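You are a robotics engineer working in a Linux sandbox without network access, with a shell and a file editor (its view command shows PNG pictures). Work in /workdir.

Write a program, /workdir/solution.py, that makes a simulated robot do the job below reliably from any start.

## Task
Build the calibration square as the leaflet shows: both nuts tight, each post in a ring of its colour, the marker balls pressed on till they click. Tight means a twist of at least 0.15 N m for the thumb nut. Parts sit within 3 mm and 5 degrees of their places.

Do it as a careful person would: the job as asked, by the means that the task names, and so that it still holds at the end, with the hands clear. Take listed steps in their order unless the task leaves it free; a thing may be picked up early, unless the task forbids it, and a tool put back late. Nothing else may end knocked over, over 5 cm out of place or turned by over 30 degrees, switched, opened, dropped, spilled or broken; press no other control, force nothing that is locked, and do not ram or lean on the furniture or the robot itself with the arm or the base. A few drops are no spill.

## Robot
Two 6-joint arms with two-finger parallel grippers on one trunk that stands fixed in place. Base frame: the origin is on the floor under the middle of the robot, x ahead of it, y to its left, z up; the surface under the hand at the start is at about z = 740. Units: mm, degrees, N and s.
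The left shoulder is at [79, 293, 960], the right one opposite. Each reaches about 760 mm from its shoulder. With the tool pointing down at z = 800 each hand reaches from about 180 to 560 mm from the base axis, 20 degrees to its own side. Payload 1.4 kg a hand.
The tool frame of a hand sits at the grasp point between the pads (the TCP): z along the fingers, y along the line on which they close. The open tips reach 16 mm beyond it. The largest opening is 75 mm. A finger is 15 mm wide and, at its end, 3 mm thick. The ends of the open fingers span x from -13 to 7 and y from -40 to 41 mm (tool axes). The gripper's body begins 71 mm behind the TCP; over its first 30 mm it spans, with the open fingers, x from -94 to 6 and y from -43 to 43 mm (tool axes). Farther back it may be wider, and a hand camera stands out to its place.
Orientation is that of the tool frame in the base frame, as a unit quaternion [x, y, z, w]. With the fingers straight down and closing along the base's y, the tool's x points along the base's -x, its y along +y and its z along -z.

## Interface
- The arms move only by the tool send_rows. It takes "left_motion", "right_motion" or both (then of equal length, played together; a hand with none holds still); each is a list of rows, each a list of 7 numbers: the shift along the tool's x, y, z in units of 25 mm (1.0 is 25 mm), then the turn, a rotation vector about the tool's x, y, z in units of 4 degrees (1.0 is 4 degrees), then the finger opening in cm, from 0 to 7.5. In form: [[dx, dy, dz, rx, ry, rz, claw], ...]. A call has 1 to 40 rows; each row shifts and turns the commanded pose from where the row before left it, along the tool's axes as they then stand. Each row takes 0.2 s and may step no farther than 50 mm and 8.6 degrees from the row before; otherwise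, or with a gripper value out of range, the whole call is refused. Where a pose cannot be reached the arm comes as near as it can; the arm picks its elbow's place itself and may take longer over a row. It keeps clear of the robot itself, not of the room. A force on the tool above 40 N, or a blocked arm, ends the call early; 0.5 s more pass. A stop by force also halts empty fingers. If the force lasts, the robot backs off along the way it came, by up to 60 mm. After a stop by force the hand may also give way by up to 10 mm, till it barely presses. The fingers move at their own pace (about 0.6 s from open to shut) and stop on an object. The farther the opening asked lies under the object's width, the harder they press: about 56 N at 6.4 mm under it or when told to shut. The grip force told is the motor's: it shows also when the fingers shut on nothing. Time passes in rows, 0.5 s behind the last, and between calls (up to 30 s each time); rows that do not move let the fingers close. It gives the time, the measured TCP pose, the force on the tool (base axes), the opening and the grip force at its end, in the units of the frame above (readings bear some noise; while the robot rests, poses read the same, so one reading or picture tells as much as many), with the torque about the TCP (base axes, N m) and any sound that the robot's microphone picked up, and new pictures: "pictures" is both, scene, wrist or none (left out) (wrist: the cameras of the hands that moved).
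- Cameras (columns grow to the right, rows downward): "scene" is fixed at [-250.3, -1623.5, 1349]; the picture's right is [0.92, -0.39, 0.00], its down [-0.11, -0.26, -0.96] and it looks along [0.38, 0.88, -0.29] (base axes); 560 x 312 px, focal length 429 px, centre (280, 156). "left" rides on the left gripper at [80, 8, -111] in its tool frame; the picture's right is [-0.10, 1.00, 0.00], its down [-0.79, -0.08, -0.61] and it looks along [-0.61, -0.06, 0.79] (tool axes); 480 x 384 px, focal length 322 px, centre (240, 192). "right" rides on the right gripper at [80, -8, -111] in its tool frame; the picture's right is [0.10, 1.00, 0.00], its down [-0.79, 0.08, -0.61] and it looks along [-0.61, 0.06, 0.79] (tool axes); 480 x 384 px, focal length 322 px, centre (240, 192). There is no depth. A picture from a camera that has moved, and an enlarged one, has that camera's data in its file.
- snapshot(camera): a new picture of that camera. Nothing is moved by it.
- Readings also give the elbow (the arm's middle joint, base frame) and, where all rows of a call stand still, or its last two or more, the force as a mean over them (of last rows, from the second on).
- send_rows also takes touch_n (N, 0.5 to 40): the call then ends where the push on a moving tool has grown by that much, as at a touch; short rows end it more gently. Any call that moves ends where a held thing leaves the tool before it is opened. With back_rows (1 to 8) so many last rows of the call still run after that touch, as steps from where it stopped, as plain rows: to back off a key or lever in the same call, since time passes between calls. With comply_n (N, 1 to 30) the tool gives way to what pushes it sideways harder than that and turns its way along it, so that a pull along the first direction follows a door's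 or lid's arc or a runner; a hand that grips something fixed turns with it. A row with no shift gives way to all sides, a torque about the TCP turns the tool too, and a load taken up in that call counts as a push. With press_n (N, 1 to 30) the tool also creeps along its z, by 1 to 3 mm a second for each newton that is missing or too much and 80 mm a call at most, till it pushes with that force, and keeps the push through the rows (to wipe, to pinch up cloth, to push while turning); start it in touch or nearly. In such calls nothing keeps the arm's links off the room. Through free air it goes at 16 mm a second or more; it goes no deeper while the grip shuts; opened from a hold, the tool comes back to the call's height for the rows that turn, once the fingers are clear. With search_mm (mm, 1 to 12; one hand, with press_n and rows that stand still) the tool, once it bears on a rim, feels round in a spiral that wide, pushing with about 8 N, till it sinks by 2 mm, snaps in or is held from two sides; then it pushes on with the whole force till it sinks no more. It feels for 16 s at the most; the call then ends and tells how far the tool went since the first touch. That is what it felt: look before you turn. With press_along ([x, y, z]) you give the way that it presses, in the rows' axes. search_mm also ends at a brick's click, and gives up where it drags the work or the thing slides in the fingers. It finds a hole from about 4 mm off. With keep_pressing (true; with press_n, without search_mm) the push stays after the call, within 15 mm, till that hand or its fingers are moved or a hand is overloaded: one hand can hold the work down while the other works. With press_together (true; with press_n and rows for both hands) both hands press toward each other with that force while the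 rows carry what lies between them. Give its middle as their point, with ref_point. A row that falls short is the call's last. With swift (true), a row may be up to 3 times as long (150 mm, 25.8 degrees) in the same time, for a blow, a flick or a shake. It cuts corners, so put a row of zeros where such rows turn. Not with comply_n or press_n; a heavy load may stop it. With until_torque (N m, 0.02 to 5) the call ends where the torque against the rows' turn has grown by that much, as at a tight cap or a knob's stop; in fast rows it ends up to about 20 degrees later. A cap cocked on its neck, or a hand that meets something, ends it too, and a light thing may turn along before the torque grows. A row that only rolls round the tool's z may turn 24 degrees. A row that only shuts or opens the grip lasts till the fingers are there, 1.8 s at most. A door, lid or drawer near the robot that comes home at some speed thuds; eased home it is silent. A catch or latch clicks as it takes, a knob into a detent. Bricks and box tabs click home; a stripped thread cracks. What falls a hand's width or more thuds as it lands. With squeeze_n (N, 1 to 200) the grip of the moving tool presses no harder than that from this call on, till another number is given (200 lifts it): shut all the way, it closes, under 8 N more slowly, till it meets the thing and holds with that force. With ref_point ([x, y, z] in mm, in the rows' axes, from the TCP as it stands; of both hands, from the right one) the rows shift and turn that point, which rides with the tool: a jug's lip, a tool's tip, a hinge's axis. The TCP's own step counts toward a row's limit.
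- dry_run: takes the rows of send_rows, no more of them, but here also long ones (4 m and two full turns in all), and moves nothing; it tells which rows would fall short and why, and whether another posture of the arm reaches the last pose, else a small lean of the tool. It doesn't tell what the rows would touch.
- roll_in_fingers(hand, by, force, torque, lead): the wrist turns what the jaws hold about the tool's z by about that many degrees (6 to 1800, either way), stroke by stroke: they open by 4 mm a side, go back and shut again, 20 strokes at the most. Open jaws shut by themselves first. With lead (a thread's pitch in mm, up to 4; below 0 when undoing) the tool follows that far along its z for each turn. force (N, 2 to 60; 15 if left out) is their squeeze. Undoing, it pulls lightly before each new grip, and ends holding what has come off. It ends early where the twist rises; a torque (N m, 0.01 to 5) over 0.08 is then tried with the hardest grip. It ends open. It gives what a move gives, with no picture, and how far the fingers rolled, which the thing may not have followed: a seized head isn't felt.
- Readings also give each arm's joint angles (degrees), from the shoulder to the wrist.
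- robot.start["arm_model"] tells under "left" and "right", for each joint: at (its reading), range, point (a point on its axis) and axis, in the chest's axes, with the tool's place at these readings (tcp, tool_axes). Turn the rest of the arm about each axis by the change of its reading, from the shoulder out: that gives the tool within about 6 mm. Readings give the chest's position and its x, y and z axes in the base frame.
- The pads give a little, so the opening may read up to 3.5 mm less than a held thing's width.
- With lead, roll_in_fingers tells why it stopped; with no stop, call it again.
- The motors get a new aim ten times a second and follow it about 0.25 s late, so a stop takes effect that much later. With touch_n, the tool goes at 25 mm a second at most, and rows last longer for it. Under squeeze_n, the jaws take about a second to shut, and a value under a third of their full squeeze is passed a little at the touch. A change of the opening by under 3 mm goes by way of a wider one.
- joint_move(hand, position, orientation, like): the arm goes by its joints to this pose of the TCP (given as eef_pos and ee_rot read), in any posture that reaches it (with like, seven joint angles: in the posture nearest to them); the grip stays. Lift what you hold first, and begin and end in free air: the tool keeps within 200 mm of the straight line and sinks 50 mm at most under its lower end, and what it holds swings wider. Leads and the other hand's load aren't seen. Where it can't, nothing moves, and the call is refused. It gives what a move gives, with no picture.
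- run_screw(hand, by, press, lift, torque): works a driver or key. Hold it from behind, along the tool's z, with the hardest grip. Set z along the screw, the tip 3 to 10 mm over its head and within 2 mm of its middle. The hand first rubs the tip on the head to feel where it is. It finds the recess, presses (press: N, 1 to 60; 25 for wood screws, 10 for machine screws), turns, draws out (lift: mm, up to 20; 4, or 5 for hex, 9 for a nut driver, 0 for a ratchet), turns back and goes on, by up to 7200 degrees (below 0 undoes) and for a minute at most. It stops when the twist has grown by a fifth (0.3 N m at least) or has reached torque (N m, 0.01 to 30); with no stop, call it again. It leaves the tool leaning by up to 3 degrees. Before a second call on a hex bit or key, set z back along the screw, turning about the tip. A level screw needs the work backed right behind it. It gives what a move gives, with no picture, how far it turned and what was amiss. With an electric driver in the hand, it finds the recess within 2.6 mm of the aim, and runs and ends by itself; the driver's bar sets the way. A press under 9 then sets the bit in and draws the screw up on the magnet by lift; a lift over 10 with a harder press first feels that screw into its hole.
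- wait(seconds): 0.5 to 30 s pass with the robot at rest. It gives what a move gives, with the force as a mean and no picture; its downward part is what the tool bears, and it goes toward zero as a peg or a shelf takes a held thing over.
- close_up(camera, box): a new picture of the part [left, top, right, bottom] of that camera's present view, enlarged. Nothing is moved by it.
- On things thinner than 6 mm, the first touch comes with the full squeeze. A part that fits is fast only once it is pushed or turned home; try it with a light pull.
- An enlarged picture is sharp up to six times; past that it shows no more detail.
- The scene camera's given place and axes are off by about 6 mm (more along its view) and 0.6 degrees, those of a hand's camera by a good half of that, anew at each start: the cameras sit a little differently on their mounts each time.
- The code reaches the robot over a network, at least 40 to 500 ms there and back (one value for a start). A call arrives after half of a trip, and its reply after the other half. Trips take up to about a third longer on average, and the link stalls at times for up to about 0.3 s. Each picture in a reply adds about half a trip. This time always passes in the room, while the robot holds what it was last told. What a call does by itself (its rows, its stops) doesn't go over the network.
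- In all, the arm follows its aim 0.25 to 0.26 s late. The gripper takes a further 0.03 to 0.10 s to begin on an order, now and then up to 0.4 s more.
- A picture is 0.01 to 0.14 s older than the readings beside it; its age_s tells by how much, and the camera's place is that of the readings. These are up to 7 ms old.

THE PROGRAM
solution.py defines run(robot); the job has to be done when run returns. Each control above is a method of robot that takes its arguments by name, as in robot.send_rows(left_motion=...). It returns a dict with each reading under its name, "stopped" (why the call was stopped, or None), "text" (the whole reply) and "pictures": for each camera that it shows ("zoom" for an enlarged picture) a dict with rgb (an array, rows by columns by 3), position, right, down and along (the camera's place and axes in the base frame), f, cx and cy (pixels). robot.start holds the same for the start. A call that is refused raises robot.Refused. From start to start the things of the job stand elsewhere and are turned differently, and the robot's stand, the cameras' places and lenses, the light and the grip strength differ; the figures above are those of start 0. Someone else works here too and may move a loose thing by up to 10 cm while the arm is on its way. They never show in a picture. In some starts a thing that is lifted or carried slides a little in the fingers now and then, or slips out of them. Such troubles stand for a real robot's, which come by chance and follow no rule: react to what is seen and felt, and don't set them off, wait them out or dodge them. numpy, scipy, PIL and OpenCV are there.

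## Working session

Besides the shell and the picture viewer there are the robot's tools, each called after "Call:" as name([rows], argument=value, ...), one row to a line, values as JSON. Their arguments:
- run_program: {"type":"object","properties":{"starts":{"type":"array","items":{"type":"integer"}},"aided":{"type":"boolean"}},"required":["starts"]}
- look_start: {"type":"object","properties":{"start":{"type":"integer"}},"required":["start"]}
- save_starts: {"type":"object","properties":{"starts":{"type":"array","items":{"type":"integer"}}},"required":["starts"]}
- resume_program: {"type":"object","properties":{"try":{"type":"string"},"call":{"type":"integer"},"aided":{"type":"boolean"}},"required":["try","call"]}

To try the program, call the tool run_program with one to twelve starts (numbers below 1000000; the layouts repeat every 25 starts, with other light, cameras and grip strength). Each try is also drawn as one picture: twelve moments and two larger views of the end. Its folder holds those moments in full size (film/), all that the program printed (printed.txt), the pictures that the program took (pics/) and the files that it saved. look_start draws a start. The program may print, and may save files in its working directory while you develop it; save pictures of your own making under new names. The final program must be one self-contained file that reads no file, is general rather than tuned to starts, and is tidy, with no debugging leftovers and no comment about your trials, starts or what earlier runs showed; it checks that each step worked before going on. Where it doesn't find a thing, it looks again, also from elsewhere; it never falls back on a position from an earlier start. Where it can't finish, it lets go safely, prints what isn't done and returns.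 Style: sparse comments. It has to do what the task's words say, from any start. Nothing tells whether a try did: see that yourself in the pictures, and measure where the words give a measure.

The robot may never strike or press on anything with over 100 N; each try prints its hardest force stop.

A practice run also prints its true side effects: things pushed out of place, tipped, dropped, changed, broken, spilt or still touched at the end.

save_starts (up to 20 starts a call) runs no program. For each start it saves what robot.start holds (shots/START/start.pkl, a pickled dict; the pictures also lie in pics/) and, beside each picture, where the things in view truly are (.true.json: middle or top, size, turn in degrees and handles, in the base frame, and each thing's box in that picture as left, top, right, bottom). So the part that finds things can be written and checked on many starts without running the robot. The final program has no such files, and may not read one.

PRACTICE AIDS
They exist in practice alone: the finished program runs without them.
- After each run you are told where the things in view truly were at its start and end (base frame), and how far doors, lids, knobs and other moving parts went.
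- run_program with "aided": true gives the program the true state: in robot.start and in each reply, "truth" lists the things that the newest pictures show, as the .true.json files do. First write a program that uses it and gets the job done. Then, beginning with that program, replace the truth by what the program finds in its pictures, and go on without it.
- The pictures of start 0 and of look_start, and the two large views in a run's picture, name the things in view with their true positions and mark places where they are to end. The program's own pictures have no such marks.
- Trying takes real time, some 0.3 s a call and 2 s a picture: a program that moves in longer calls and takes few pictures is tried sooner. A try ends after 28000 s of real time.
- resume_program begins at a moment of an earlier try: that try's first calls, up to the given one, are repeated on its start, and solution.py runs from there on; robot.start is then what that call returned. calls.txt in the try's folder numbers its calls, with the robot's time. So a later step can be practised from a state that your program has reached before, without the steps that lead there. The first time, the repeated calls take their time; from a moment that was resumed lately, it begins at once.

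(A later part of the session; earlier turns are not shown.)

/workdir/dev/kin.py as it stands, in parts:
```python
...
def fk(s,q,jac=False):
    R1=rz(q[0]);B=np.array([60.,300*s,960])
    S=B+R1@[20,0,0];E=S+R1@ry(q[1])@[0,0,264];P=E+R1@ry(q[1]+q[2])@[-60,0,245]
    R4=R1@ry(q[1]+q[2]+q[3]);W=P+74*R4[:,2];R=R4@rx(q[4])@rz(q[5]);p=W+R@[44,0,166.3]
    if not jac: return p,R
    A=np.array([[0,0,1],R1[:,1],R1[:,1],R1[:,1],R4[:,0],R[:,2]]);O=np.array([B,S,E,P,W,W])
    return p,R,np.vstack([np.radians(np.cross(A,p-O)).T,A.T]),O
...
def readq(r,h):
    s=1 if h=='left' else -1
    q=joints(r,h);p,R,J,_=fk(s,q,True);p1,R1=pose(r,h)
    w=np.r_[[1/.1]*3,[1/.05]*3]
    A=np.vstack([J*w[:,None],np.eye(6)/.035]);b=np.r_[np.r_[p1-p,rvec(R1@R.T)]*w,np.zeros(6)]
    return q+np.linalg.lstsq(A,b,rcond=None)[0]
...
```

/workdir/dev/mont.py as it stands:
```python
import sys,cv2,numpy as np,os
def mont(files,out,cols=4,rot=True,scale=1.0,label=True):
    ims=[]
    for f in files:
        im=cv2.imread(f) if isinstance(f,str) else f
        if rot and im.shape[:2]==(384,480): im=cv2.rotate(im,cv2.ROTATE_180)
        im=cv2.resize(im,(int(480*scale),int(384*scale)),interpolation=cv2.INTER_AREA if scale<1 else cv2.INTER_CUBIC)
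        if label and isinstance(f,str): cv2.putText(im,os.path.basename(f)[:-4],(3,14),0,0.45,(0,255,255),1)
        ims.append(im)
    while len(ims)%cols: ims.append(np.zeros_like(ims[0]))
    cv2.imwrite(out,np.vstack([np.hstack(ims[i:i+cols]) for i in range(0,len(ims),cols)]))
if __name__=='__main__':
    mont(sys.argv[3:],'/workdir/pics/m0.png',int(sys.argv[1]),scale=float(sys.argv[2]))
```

View /workdir/pics/m0.png

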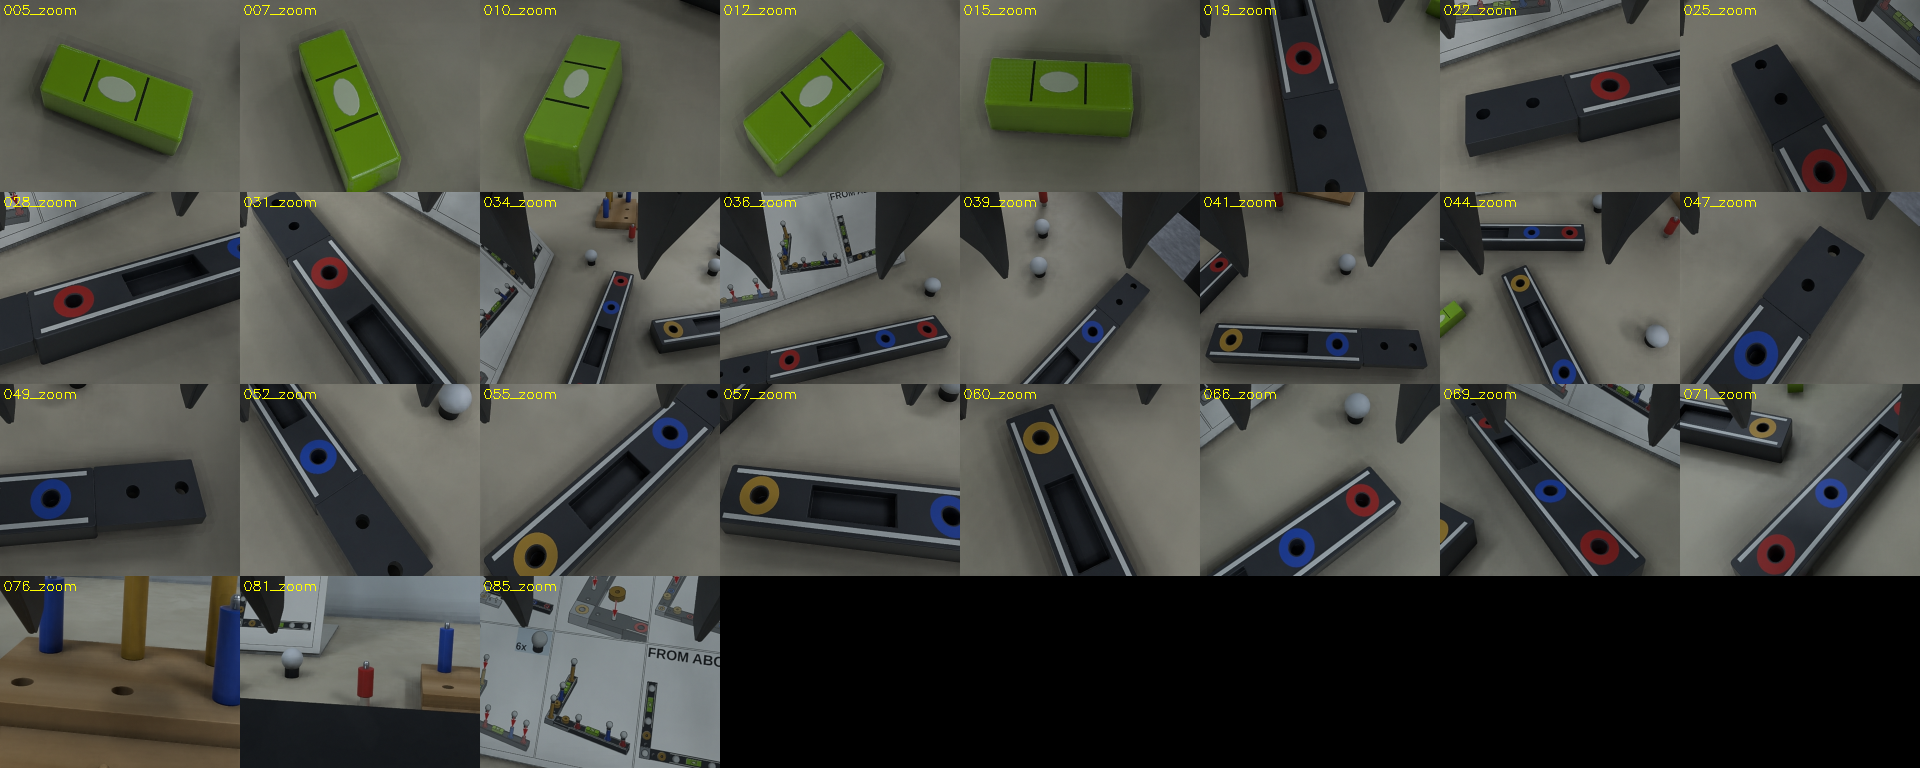

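```bash
cd /workdir; mkdir -p src; cat > src/a_geometry.py <<'E'
"""Builds the calibration square: corner piece, arms, thumb nuts, levels, posts and marker balls."""
import itertools

import cv2
import numpy as np
from scipy import ndimage
from scipy.spatial import ConvexHull
from scipy.spatial.transform import Rotation

TABLE = 740.0
UP = np.array([0.0, 0.0, 1.0])
DOWN = np.diag([-1.0, 1.0, -1.0])


class Trouble(Exception):
    """A step did not work."""


# ---------------------------------------------------------------- geometry

def rx(degrees):
    c, s = np.cos(np.radians(degrees)), np.sin(np.radians(degrees))
    return np.array([[1, 0, 0], [0, c, -s], [0, s, c]])


def ry(degrees):
    c, s = np.cos(np.radians(degrees)), np.sin(np.radians(degrees))
    return np.array([[c, 0, s], [0, 1, 0], [-s, 0, c]])


def rz(degrees):
    c, s = np.cos(np.radians(degrees)), np.sin(np.radians(degrees))
    return np.array([[c, -s, 0], [s, c, 0], [0, 0, 1]])


def rotation(vector):
    return cv2.Rodrigues(np.radians(np.asarray(vector, float)))[0]


def turn_of(R):
    return np.degrees(Rotation.from_matrix(R).as_rotvec())


def norm(v):
    return np.linalg.norm(v, axis=-1)


def unit(v):
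    v = np.asarray(v, float)
    return v / np.maximum(norm(v), 1e-9)[..., None]


def wrap(angle, period=360):
    return (angle + period / 2) % period - period / 2


def angle_between(a, b):
    return np.degrees(np.arccos(np.clip(unit(a) @ unit(b), -1, 1)))


def heading(v):
    return np.degrees(np.arctan2(v[1], v[0]))


def swing(a, b):
    """The smallest rotation that takes direction a to direction b."""
    return rotation(unit(np.cross(a, b) + 1e-12) * angle_between(a, b))


class Pose:
    def __init__(self, p=(0, 0, 0), R=None):
        self.p = np.array(p, float)
        self.R = np.eye(3) if R is None else R

    @staticmethod
    def flat(x, y, yaw=0.0, z=TABLE):
        return Pose((x, y, z), rz(yaw))

    def __mul__(self, other):
        return Pose(self.p + self.R @ other.p, self.R @ other.R)

    def __call__(self, points):
        return np.asarray(points, float) @ self.R.T + self.p

    def local(self, points):
        return (np.asarray(points, float) - self.p) @ self.R

    @property
    def inverse(self):
        return Pose(-self.p @ self.R, self.R.T)

    @property
    def yaw(self):
        return heading(self.R[:, 0])

    @property
    def lean(self):
        return angle_between(self.R[:, 2], UP)

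    def shifted(self, by):
        return Pose(self.p + by, self.R)

    def raised(self, by):
        return self.shifted(by * UP)

    def turned(self, R, about):
        return Pose(about + R @ (self.p - about), R @ self.R)

    def nudged(self, step):
        return Pose(self.p + step[:3], rotation(step[3:]) @ self.R)

    def minus(self, other):
        return np.r_[self.p - other.p, turn_of(self.R @ other.R.T)]
E
cat > src/b_shapes.py <<'E'


# ---------------------------------------------------------------- shapes

def ring_points(count, phase=0.0):
    a = np.radians(phase) + np.arange(count) * 2 * np.pi / count
    return np.c_[np.cos(a), np.sin(a), np.zeros(count)]


def line_points(a, b, spacing=2.0):
    count = int(np.clip(round(norm(b - a) / spacing), 3, 40))
    return a + ((np.arange(count) + 0.5) / count)[:, None] * (b - a)


class Solid:
    """A convex body. outline(eye) gives points, tangents and outward directions of its contour."""

    def __init__(self, corners, colour):
        self.corners, self.colour = np.asarray(corners, float), colour
        self.planes = np.unique(ConvexHull(self.corners).equations.round(5), axis=0)

    def entry(self, eye, rays, grow=0.0):
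        """How far along each ray the body begins (inf: missed)."""
        slope = rays @ self.planes[:, :3].T
        slope[np.abs(slope) < 1e-9] = 1e-9
        t = (grow - self.planes[:, :3] @ eye - self.planes[:, 3]) / slope
        first, last = np.where(slope < 0, t, -np.inf).max(1), np.where(slope > 0, t, np.inf).min(1)
        return np.where((first < last) & (last > 0), first, np.inf)

    def distance(self, points):
        return (points @ self.planes[:, :3].T + self.planes[:, 3]).max(-1)


class Prism(Solid):
    def __init__(self, polygon, z0, z1, colour, bevel=0.0):
        polygon = np.asarray(polygon, float)[:, :2]
        super().__init__([(x, y, z) for x, y in polygon for z in (z0, z1)], colour)
        side = unit(np.roll(polygon, -1, 0) - polygon) @ [[0, -1, 0], [1, 0, 0]]
        before = np.roll(side, 1, 0)
        core = np.c_[polygon, np.zeros(len(polygon))]
        core -= bevel * (side + before) / (1 + (side * before).sum(1))[:, None]
        low, high = core + (z0 + bevel) * UP, core + (z1 - bevel) * UP
        rows = []
        for i in range(len(core)):
            j = (i + 1) % len(core)
            for a, b, m, n in ((low[i], low[j], side[i], -UP), (high[i], high[j], side[i], UP),
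                               (low[i], high[i], side[i], before[i])):
                rows += [(p, unit(b - a), m, n) for p in line_points(a, b)]
        self.edges, self.bevel = np.array(rows).transpose(1, 0, 2), bevel

    def outline(self, eye):
        return contour(eye, *self.edges, self.bevel)


def contour(eye, points, tangents, face, other, bevel):
    ray = eye - points
    keep = (ray * face).sum(1) * (ray * other).sum(1) < 0
    out = unit(np.cross(tangents, ray))
    out *= np.sign((out * (face + other)).sum(1))[:, None]
    return points + bevel * out, tangents, out, keep


def box(x0, x1, half, z0, z1, colour, bevel=0.0, yaw=0):
    corners = np.array([(x0, -half, 0), (x1, -half, 0), (x1, half, 0), (x0, half, 0)])
    return Prism(corners @ rz(yaw).T, z0, z1, colour, bevel)


class Cylinder(Solid):
    def __init__(self, radius, z0, z1, colour, at=(0, 0), bevel=0.0, sides_only=False):
        self.at, self.radius, self.span, self.bevel = np.array([*at, 0.0]), radius, (z0, z1), bevel
        self.sides_only = sides_only
        super().__init__([self.at + p * radius + z * UP for p in ring_points(16) for z in (z0, z1)], colour)

    def outline(self, eye):
        radial = ring_points(40)
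        parts = []
        for z, face in ((self.span[0] + self.bevel, -UP), (self.span[1] - self.bevel, UP)):
            rim = self.at + radial * (self.radius - self.bevel) + z * UP
            parts.append(contour(eye, rim, np.cross(UP, radial), radial, np.tile(face, (40, 1)), self.bevel))
            parts[-1][3][:] &= not self.sides_only
        flat = (eye - self.at) * [1, 1, 0]
        spread = np.degrees(np.arccos(min(self.radius / norm(flat), 1)))
        for sign in (-1, 1):
            out = rz(sign * spread) @ unit(flat)
            foot = self.at + out * self.radius
            points = line_points(foot + self.span[0] * UP, foot + self.span[1] * UP, 1.2)
            count = len(points)
            parts.append((points, np.tile(UP, (count, 1)), np.tile(out, (count, 1)), np.ones(count, bool)))
        return [np.concatenate(column) for column in zip(*parts)]


class Sphere(Solid):
    def __init__(self, radius, z, colour):
        self.centre, self.radius = z * UP, radius
        shell = [p * np.cos(a) + np.sin(a) * UP for a in np.radians(range(-75, 76, 30)) for p in ring_points(12)]
        super().__init__(self.centre + radius * np.array(shell + [UP, -UP]), colour)

    def outline(self, eye):
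        ray = eye - self.centre
        radial = ring_points(64) @ swing(UP, ray).T
        k = self.radius / norm(ray)
        out = radial * np.sqrt(1 - k * k) + k * unit(ray)
        return self.centre + self.radius * out, np.cross(unit(ray), radial), out, np.ones(64, bool)


class Mark:
    """A painted or drilled figure on an upward face."""

    def __init__(self, points, tangents, colour, around):
        self.points, self.tangents, self.colour, self.around = points, tangents, colour, around

    def outline(self, eye):
        return self.points, self.tangents, np.cross(self.tangents, UP), eye[2] > self.points[:, 2] + 10


def oval(centre, radius, colour, around, minor=None):
    radial, size = ring_points(36 if radius > 5 else 20), np.array([radius, minor or radius, 0])
    return Mark(centre + radial * size, unit(np.cross(UP, radial) * size), colour, around)


def strip(x0, x1, y0, y1, z, colour, around):
    corners = np.array([(x0, y0, z), (x1, y0, z), (x1, y1, z), (x0, y1, z)], float)
    sides = [(line_points(a, b, 1.5), unit(b - a)) for a, b in zip(corners, np.roll(corners, -1, 0))]
    return Mark(np.vstack([p for p, _ in sides]), np.vstack([np.tile(t, (len(p), 1)) for p, t in sides]),
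                colour, around)


class Shape:
    def __init__(self, solids, marks=(), spin=360):
        self.solids, self.marks, self.spin = solids, list(marks), spin
        self.corners = np.vstack([s.corners for s in solids])
        self.middle = (self.corners.min(0) + self.corners.max(0)) / 2

    def entry(self, eye, rays, grow=0.0):
        return np.min([s.entry(eye, rays, grow) for s in self.solids], 0)

    def edges(self, eye):
        """Rows of point, tangent, outward direction, colour inside, colour outside and visibility."""
        rows = []
        for item in self.solids + self.marks:
            points, tangents, out, keep = item.outline(eye)
            if isinstance(item, Solid):
                for other in self.solids:
                    if other is not item and other.colour == item.colour:
                        keep = keep & np.isinf(other.entry(eye, points + 0.8 * out - eye, 0.3))
            around = getattr(item, "around", "any")
            rows.append((points, tangents, out, np.full(len(keep), COLOURS.index(item.colour)),
                         np.full(len(keep), COLOURS.index(around)), keep))
        points, tangents, out, inside, outside, keep = [np.concatenate(column) for column in zip(*rows)]
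        keep &= self.entry(eye, points - eye, -0.15) > 1 - 1.0 / norm(points - eye)
        return points, tangents, out, inside, outside, keep
E
cat > src/c_vision.py <<'E'


# ---------------------------------------------------------------- pictures

COLOURS = ["any", "red", "blue", "gold", "green", "pale", "dark", "steel", "table", "hole"]


def ramp(x, low, high):
    return np.clip((x - low) / (high - low), 0, 1)


def likeness(rgb, colour):
    """How well colours, given relative to the table's, match a class (0 to 1)."""
    r, g, b = (rgb[..., i] + 0.03 for i in range(3))
    warm, cool = np.log(r / g), np.log(b / g)
    if colour == "red":
        return ramp(warm, 0.35, 0.65) * ramp(cool, -0.55, -0.35)
    if colour == "blue":
        return ramp(cool, 0.3, 0.55) * ramp(-warm, 0.05, 0.2)
    if colour == "gold":
        return ramp(-cool, 0.42, 0.62) * ramp(warm, -0.02, 0.06) * ramp(-warm, -0.7, -0.55)
    if colour == "green":
        return ramp(-cool, 0.25, 0.5) * ramp(-warm, 0.05, 0.18)
    grey = ramp(-np.abs(warm), -0.3, -0.18) * ramp(-np.abs(cool - 0.08), -0.4, -0.25)
    if colour == "pale":
        return grey * ramp(g, 0.45, 0.62)
    if colour == "dark":
        return ramp(-rgb.max(-1), -0.62, -0.48) * ramp(-np.abs(warm), -0.55, -0.35) * ramp(-cool, -0.55, -0.4)
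    if colour == "hole":
        return ramp(-rgb.max(-1), -0.5, -0.3)
    if colour == "steel":
        return grey * ramp(cool - warm, 0.05, 0.14) * ramp(g, 0.15, 0.25)
    if colour == "table":
        return ramp(-np.abs(warm), -0.07, -0.045) * ramp(-np.abs(cool), -0.085, -0.055) * ramp(g, 0.42, 0.55)
    return np.ones_like(g)


def table_colour(rgb):
    pixels = rgb.reshape(-1, 3)[::7].astype(float) + 1
    warm, cool = np.log(pixels[:, 0] / pixels[:, 1]), np.log(pixels[:, 2] / pixels[:, 1])
    pixels = pixels[(np.abs(warm) < 0.25) & (cool < 0.05) & (cool > -0.35) & (pixels[:, 1] > 70)]
    return np.median(pixels, 0)


class View:
    """A picture, its camera's pose, and the bodies (shape, pose) that may hide things in it."""

    def __init__(self, picture, camera, white, screens=()):
        self.image = picture["rgb"].astype(np.float32) / np.float32(white)
        self.f, self.centre = picture["f"], np.array([picture["cx"], picture["cy"]]) - 0.5
        self.size = np.array(self.image.shape[1::-1])
        self.camera, self.screens = camera, list(screens)

    def project(self, points):
        d = self.camera.local(points)
        return d[..., :2] / np.maximum(d[..., 2:], 1) * self.f + self.centre

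    def rays(self, pixels):
        d = (np.asarray(pixels, float) - self.centre) / self.f
        return np.concatenate([d, np.ones(d.shape[:-1] + (1,))], -1) @ self.camera.R.T

    def on_plane(self, pixels, z):
        rays = self.rays(pixels)
        return self.camera.p + rays * ((z - self.camera.p[2]) / np.minimum(rays[..., 2], -1e-3))[..., None]

    def inside(self, pixels, margin=2):
        return ((pixels > margin) & (pixels < self.size - 1 - margin)).all(-1)

    def sees(self, points, others=(), grow=1.0):
        seen = self.inside(self.project(points))
        for shape, pose in [*self.screens, *others]:
            eye = pose.local(self.camera.p)
            seen &= shape.entry(eye, pose.local(points) - eye, grow) > 1
        return seen

    def sample(self, pixels):
        grid = pixels.reshape(len(pixels), -1, 2).astype(np.float32)
        values = cv2.remap(self.image, grid, None, cv2.INTER_LINEAR, borderMode=cv2.BORDER_REPLICATE)
        return values.reshape(pixels.shape[:-1] + (3,))

    def find_edges(self, shape, pose, reach, others=()):
        """Seeks the shape's edges within reach (mm). Gives their points, pixels, normals and strengths."""
        points, tangents, out, inner, outer, keep = shape.edges(pose.local(self.camera.p))
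        index = np.flatnonzero(keep)
        index = index[self.sees(pose(points[index]), others)]
        world = pose(points[index])
        pixels = self.project(world)
        if not len(index):
            return index, points[index], pixels, pixels, np.zeros(0)
        along = unit(self.project(world + 0.1 * tangents[index] @ pose.R.T) - pixels)
        normal = along @ [[0, 1], [-1, 0]]
        outward = self.project(world + 0.1 * out[index] @ pose.R.T) - pixels
        normal *= np.sign((normal * outward).sum(1))[:, None]
        span = max(reach * self.f / np.median(self.camera.local(world)[:, 2]), 2.5)
        step = max(0.75, span / 30)
        half = int(span / step) + 4
        offsets = np.arange(-half, half + 1) * step
        line = pixels[:, None] + offsets[:, None] * normal[:, None]
        profile = np.mean([self.sample(line + k * along[:, None]) for k in (-1, 0, 1)], 0)
        slope = norm(profile[:, 4:-2] - profile[:, 2:-4])
        before, after = profile[:, :-6], profile[:, 6:]
        score = slope / (slope + 0.12) * self.inside(line[:, 3:-3], 1)
        for a, b in set(zip(inner[index], outer[index])):
            rows = (inner[index] == a) & (outer[index] == b)
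            match = np.maximum(likeness(before[rows], COLOURS[a]), likeness(profile[rows, 1:-5], COLOURS[a]))
            if b:
                match *= np.maximum(likeness(after[rows], COLOURS[b]), likeness(profile[rows, 5:-1], COLOURS[b]))
            if COLOURS[a] in ("dark", "hole"):
                match *= after[rows].max(-1) > before[rows].max(-1)
            elif COLOURS[a] != "pale":
                match *= 1 - 0.9 * likeness(after[rows], COLOURS[a])
            score[rows] *= match
        score[:, 1:-1] *= (slope[:, 1:-1] >= slope[:, :-2]) & (slope[:, 1:-1] > slope[:, 2:])
        best = 1 + np.argmax((score / (1 + (offsets[3:-3] / span) ** 2))[:, 1:-1], 1)
        rows = np.arange(len(best))
        a, b, c = slope[rows, best - 1], slope[rows, best], slope[rows, best + 1]
        shift = offsets[best + 3] + step * np.clip((a - c) / np.minimum(2 * (a - 2 * b + c), -1e-6), -1, 1)
        return index, points[index], pixels + shift[:, None] * normal, normal, ramp(score[rows, best], 0.1, 0.55)


class Fit:
    """A shape's pose fitted to its edges in some views.

    spread: prior deviations, mm and degrees, of a shift along and a turn about the axes of frame.
    """

    def __init__(self, views, shape, pose, spread, reach=6.0, others=(), frame=np.eye(3), prior=None):
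        centre = Pose(shape.middle)
        prior, at = (prior or pose) * centre, pose * centre
        both = np.kron(np.eye(2), frame)
        stiffness = both @ np.diag(1 / np.square(np.array(spread, float))) @ both.T
        self.support, self.count, self.information = 0.0, 0, np.zeros((6, 6))
        for reach in [r for r in (reach, reach * 0.6, reach * 0.35) if r > 1.2] + [1.2, 0.6]:
            found = [(view, *view.find_edges(shape, at * centre.inverse, reach, others)[1:]) for view in views]
            found = [f for f in found if len(f[1])]
            if not found:
                break
            for scale in (0.5, 0.3, 0.2, 0.12):
                self.information, pull, good = np.zeros((6, 6)), np.zeros(6), []
                for view, points, pixels, normal, strength in found:
                    world = at(points - shape.middle)
                    depth = np.maximum(view.camera.local(world)[:, 2], 10)
                    seen = view.project(world)
                    miss = ((pixels - seen) * normal).sum(1)
                    slant = -((seen - view.centre) * normal).sum(1) / view.f
                    push = np.c_[normal, slant] @ view.camera.R.T * (view.f / depth)[:, None]
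                    J = np.c_[push, np.radians(np.cross(world - at.p, push))]
                    per_mm = view.f / depth
                    width = np.maximum(scale * reach * per_mm, 0.5)
                    weight = strength / (1 + (miss / width) ** 2) ** (2 if scale < 0.25 else 1)
                    weight /= np.maximum(0.7 * width, np.hypot(0.8, 0.15 * per_mm)) ** 2
                    self.information += J.T @ (J * weight[:, None])
                    pull += J.T @ (weight * miss)
                    good.append((strength > 0.2) & (np.abs(miss) < np.maximum(0.4 * per_mm, 1.0)))
                at = at.nudged(np.linalg.solve(self.information + stiffness, pull - stiffness @ at.minus(prior)))
                self.support, self.count = np.concatenate(good).mean(), int(np.concatenate(good).sum())
        self.pose = at * centre.inverse
        self.spread = np.sqrt(np.diag(np.linalg.inv(self.information + stiffness)))
E
cat > dev/load.py <<'E'
import glob,pickle,sys,time
sys.path.insert(0,'/workdir/dev')
def source(only=None):
    return ''.join(open(f).read() for f in sorted(glob.glob('/workdir/src/*.py')) if only is None or f.split('/')[-1][0] in only)
for _f in sorted(glob.glob('/workdir/src/*.py')): exec(compile(open(_f).read(),_f,'exec'))
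np.set_printoptions(precision=2, suppress=True, linewidth=170)
def draw(view,items,reach=1.0,scale=1,im=None):
    if im is None:
        im=np.clip(view.image[...,::-1]*[135,148,152],0,255).astype(np.uint8)
        im=cv2.resize(im,None,fx=scale,fy=scale,interpolation=cv2.INTER_CUBIC)
    for shape,pose in items:
        i,P,px,n,s=view.find_edges(shape,pose,reach)
        if not len(i): continue
        q=view.project(pose(P))
        for a,b,c in zip(q,px,s):
            a=tuple(np.round(((a+.5)*scale-.5)*16).astype(int));b=tuple(np.round(((b+.5)*scale-.5)*16).astype(int))
            cv2.circle(im,a,16,(255,255,0) if c>.2 else (0,0,255),-1,cv2.LINE_AA,4)
            if c>.2: cv2.line(im,a,b,(255,0,255),1,cv2.LINE_AA,4)
    return im
E
cat > dev/dims.py <<'E'
from load import *
import kin
from mont import mont
from scipy.optimize import least_squares
def corner(d):
    S=[box(-d['h'],d['h'],d['h'],0,20,'steel',d['bev'])];M=[oval((0,0,20),d['ring'],'gold','steel')]
    for yaw,k in((0,'s1'),(90,'s2')):
        S.append(box(16,d['end'],d['h'],0,d['t'],'steel',d['bev'],yaw))
    return Shape(S,M)
def arm(d,rings):
    S=[box(d['x0'],d['xs'],d['h'],10,20,'dark',d['bev']),box(d['xs'],d['x1'],d['h'],0,20,'dark',d['bev'])]
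    M=[oval((d['r%d'%i],0,20),d['ring'],c,'dark') for i,c in enumerate(rings)]
    M+=[oval((d['r%d'%i],0,20),d['hole'],'hole',c) for i,c in enumerate(rings)]
    M+=[strip(d['w0'],d['w1'],d['wy0'],d['wy1'],20,'pale','dark'),strip(d['w0'],d['w1'],-d['wy1'],-d['wy0'],20,'pale','dark')]
    M+=[oval((d[k],0,20),d['pin'],'hole','dark') for k in('dowel','stud')]
    M+=[strip(d['p0'],d['p1'],-d['pw'],d['pw'],20,'hole','dark')]
    return Shape(S,M)
def nut(d): return Shape([Prism(ring_points(12,d['ph'])*d['r'],d['z0'],15,'gold',d['bev'])],[oval((0,0,15),d['hole'],'gold','gold')][:0],30)
def level(d): return Shape([box(-d['l'],d['l'],d['w'],0,d['h'],'green',d['bev'])],[oval((0,0,d['h']),d['a'],'pale','green',d['b'])]+[strip(s*d['x']-.4,s*d['x']+.4,-d['lw'],d['lw'],d['h'],'dark','green') for s in(-1,1)],180)
def post(d,c): return Shape([Cylinder(d['r'],d['z0'],d['z1'],c,bevel=d['bev'])],[],0)
def ball(d): return Shape([Sphere(d['r'],d['z'],'pale'),Cylinder(d['rb'],0,12,'dark',bevel=d['bev'])],[],0)
A=dict(x0=17,xs=73,h=16,bev=.8,ring=10,hole=5,wy0=12,wy1=14,pin=3.3,dowel=26,w0=76,pw=8.5)
def along(c,yaw,off): return Pose.flat(c[0],c[1],yaw)*Pose((-off,0,0))
MOD={'corner':(corner,dict(h=16,bev=.8,ring=10,end=72,t=10),Pose.flat(492,277,17)*Pose((-28,-28,0)),['end']),
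'long':(lambda d:arm(d,['red','blue','red']),dict(A,x1=270,r0=95,r1=200,r2=250,w1=267,stud=52,p0=125,p1=170),along((500,22),-102,143.5),['x0','x1']),
'short':(lambda d:arm(d,['blue','gold']),dict(A,x1=215,r0=95,r1=195,w1=212,stud=52,p0=125,p1=170),along((341,-32),16,116),['x0','x1']),
'nut':(nut,dict(r=13,ph=0,z0=3,bev=.5,hole=3.3),Pose.flat(356,304,-133),[]),
'level':(level,dict(l=22,w=8,h=18,bev=1,a=5.5,b=3.5,x=8,lw=7),Pose.flat(393,75,126),['l']),
'red':(lambda d:post(d,'red'),dict(r=6.5,z0=10,z1=34,bev=.4),Pose.flat(277,-243),['z0']),
'ball':(ball,dict(r=9.5,z=18.5,rb=6.5,bev=.5),Pose.flat(304,-189),[])}
MOUNT={'left':Pose((80.4,7.9,-110.8),rotation([-28.46,-31.38,91.72])),'right':Pose((80.4,-7.9,-110.8),rotation([-30.58,-27.74,81.06]))}
OFF={'left':np.array([0,.5,0,0,0,5.3]),'right':np.array([.3,.3,0,-1.5,0,1.3])}
def views(name):
    out=[]
    for run in('008','009'):
        for h,n,P,r,z in pickle.load(open(f'/workdir/runs/{run}_start0/log.pkl','rb')):
            if n!=name or (run=='008' and n in('long','short','level')): continue
            cam=Pose(*kin.fk(1 if h=='left' else -1,kin.readq(r,h)+OFF[h]))*MOUNT[h]
            w={'left':[136,135,124],'right':[134,135,127]}[h]
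            out.append((View(r['pictures'][h],cam,w),View(z,cam,w)))
    return out
if __name__=='__main__':
    ims=[]
    for name in sys.argv[1:]:
        f,d,P0,fixed=MOD[name];sh=f(d)
        for w,z in views(name)[:4]:
            F=Fit([w],sh,P0,[8,8,4,1,1,2],12);F=Fit([z],sh,F.pose,[8,8,4,1,1,2],3,prior=P0)
            print(name,F.pose.minus(P0),round(F.support,2),F.count,F.spread)
            ims.append(draw(z,[(sh,F.pose)],2))
    mont(ims,'/workdir/pics/m0.png',4,rot=False)
E
cd dev; time python3 dims.py corner long short level
```

```text
corner [ 3.89  3.36 -2.35 -0.46  0.29  0.35] 0.76 143 [0.12 0.11 0.3  0.44 0.47 0.19]
corner [ 3.04  6.79 -0.54 -1.28  0.83  0.33] 0.84 151 [0.07 0.11 0.26 0.39 0.17 0.08]
corner [ 0.85  8.57 -0.9   0.49  0.32  0.59] 0.66 119 [0.17 0.07 0.21 0.23 0.16 0.13]
corner [-1.51  7.82 -1.16 -1.1   1.19  0.6 ] 0.89 148 [0.13 0.05 0.35 0.33 0.21 0.09]
long [ 3.61  0.91  5.42  1.01 -1.97  0.15] 0.61 154 [0.1  0.2  0.54 0.42 0.36 0.07]
long [ 0.75  8.16  1.25  0.56 -0.87  1.38] 0.75 209 [0.27 0.07 0.28 0.25 0.28 0.22]
long [-3.58  6.72  0.64 -0.19 -0.11  0.63] 0.75 155 [0.25 0.2  0.83 0.34 0.38 0.11]
long [0.22 4.72 0.79 0.12 0.65 0.52] 0.66 218 [0.15 0.12 0.18 0.23 0.2  0.19]
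short [ 1.45 -1.61  1.87  0.4   0.51  0.06] 0.75 280 [0.2  0.15 0.61 0.33 0.3  0.07]
short [ 4.42  2.88  4.54 -0.02  1.17  0.22] 0.67 391 [0.09 0.06 0.15 0.24 0.19 0.07]
short [ 2.92  4.61 -3.59 -2.34 -1.4   0.58] 0.67 294 [0.22 0.07 0.69 0.32 0.36 0.07]
short [ 0.27 -3.56  1.69 -2.45  0.85  0.06] 0.71 174 [0.12 0.16 0.59 0.45 0.37 0.1 ]
level [ 1.19 -0.54 -0.6  -0.21 -0.09 -0.36] 0.99 139 [0.1  0.16 0.46 0.6  0.53 0.27]
level [ 3.5   4.06 -0.16 -0.01  0.19 -0.06] 0.97 141 [0.06 0.17 0.39 0.31 0.32 0.17]
level [ 2.66  6.33  0.08 -0.18  0.34 -0.09] 0.95 148 [0.26 0.16 0.33 0.31 0.31 0.17]
level [ 0.01  7.6  -0.12  0.02  0.33 -0.09] 0.99 155 [0.1  0.04 0.29 0.28 0.28 0.15]
real	0m1.411s
user	0m1.237s
sys	0m0.275s
```

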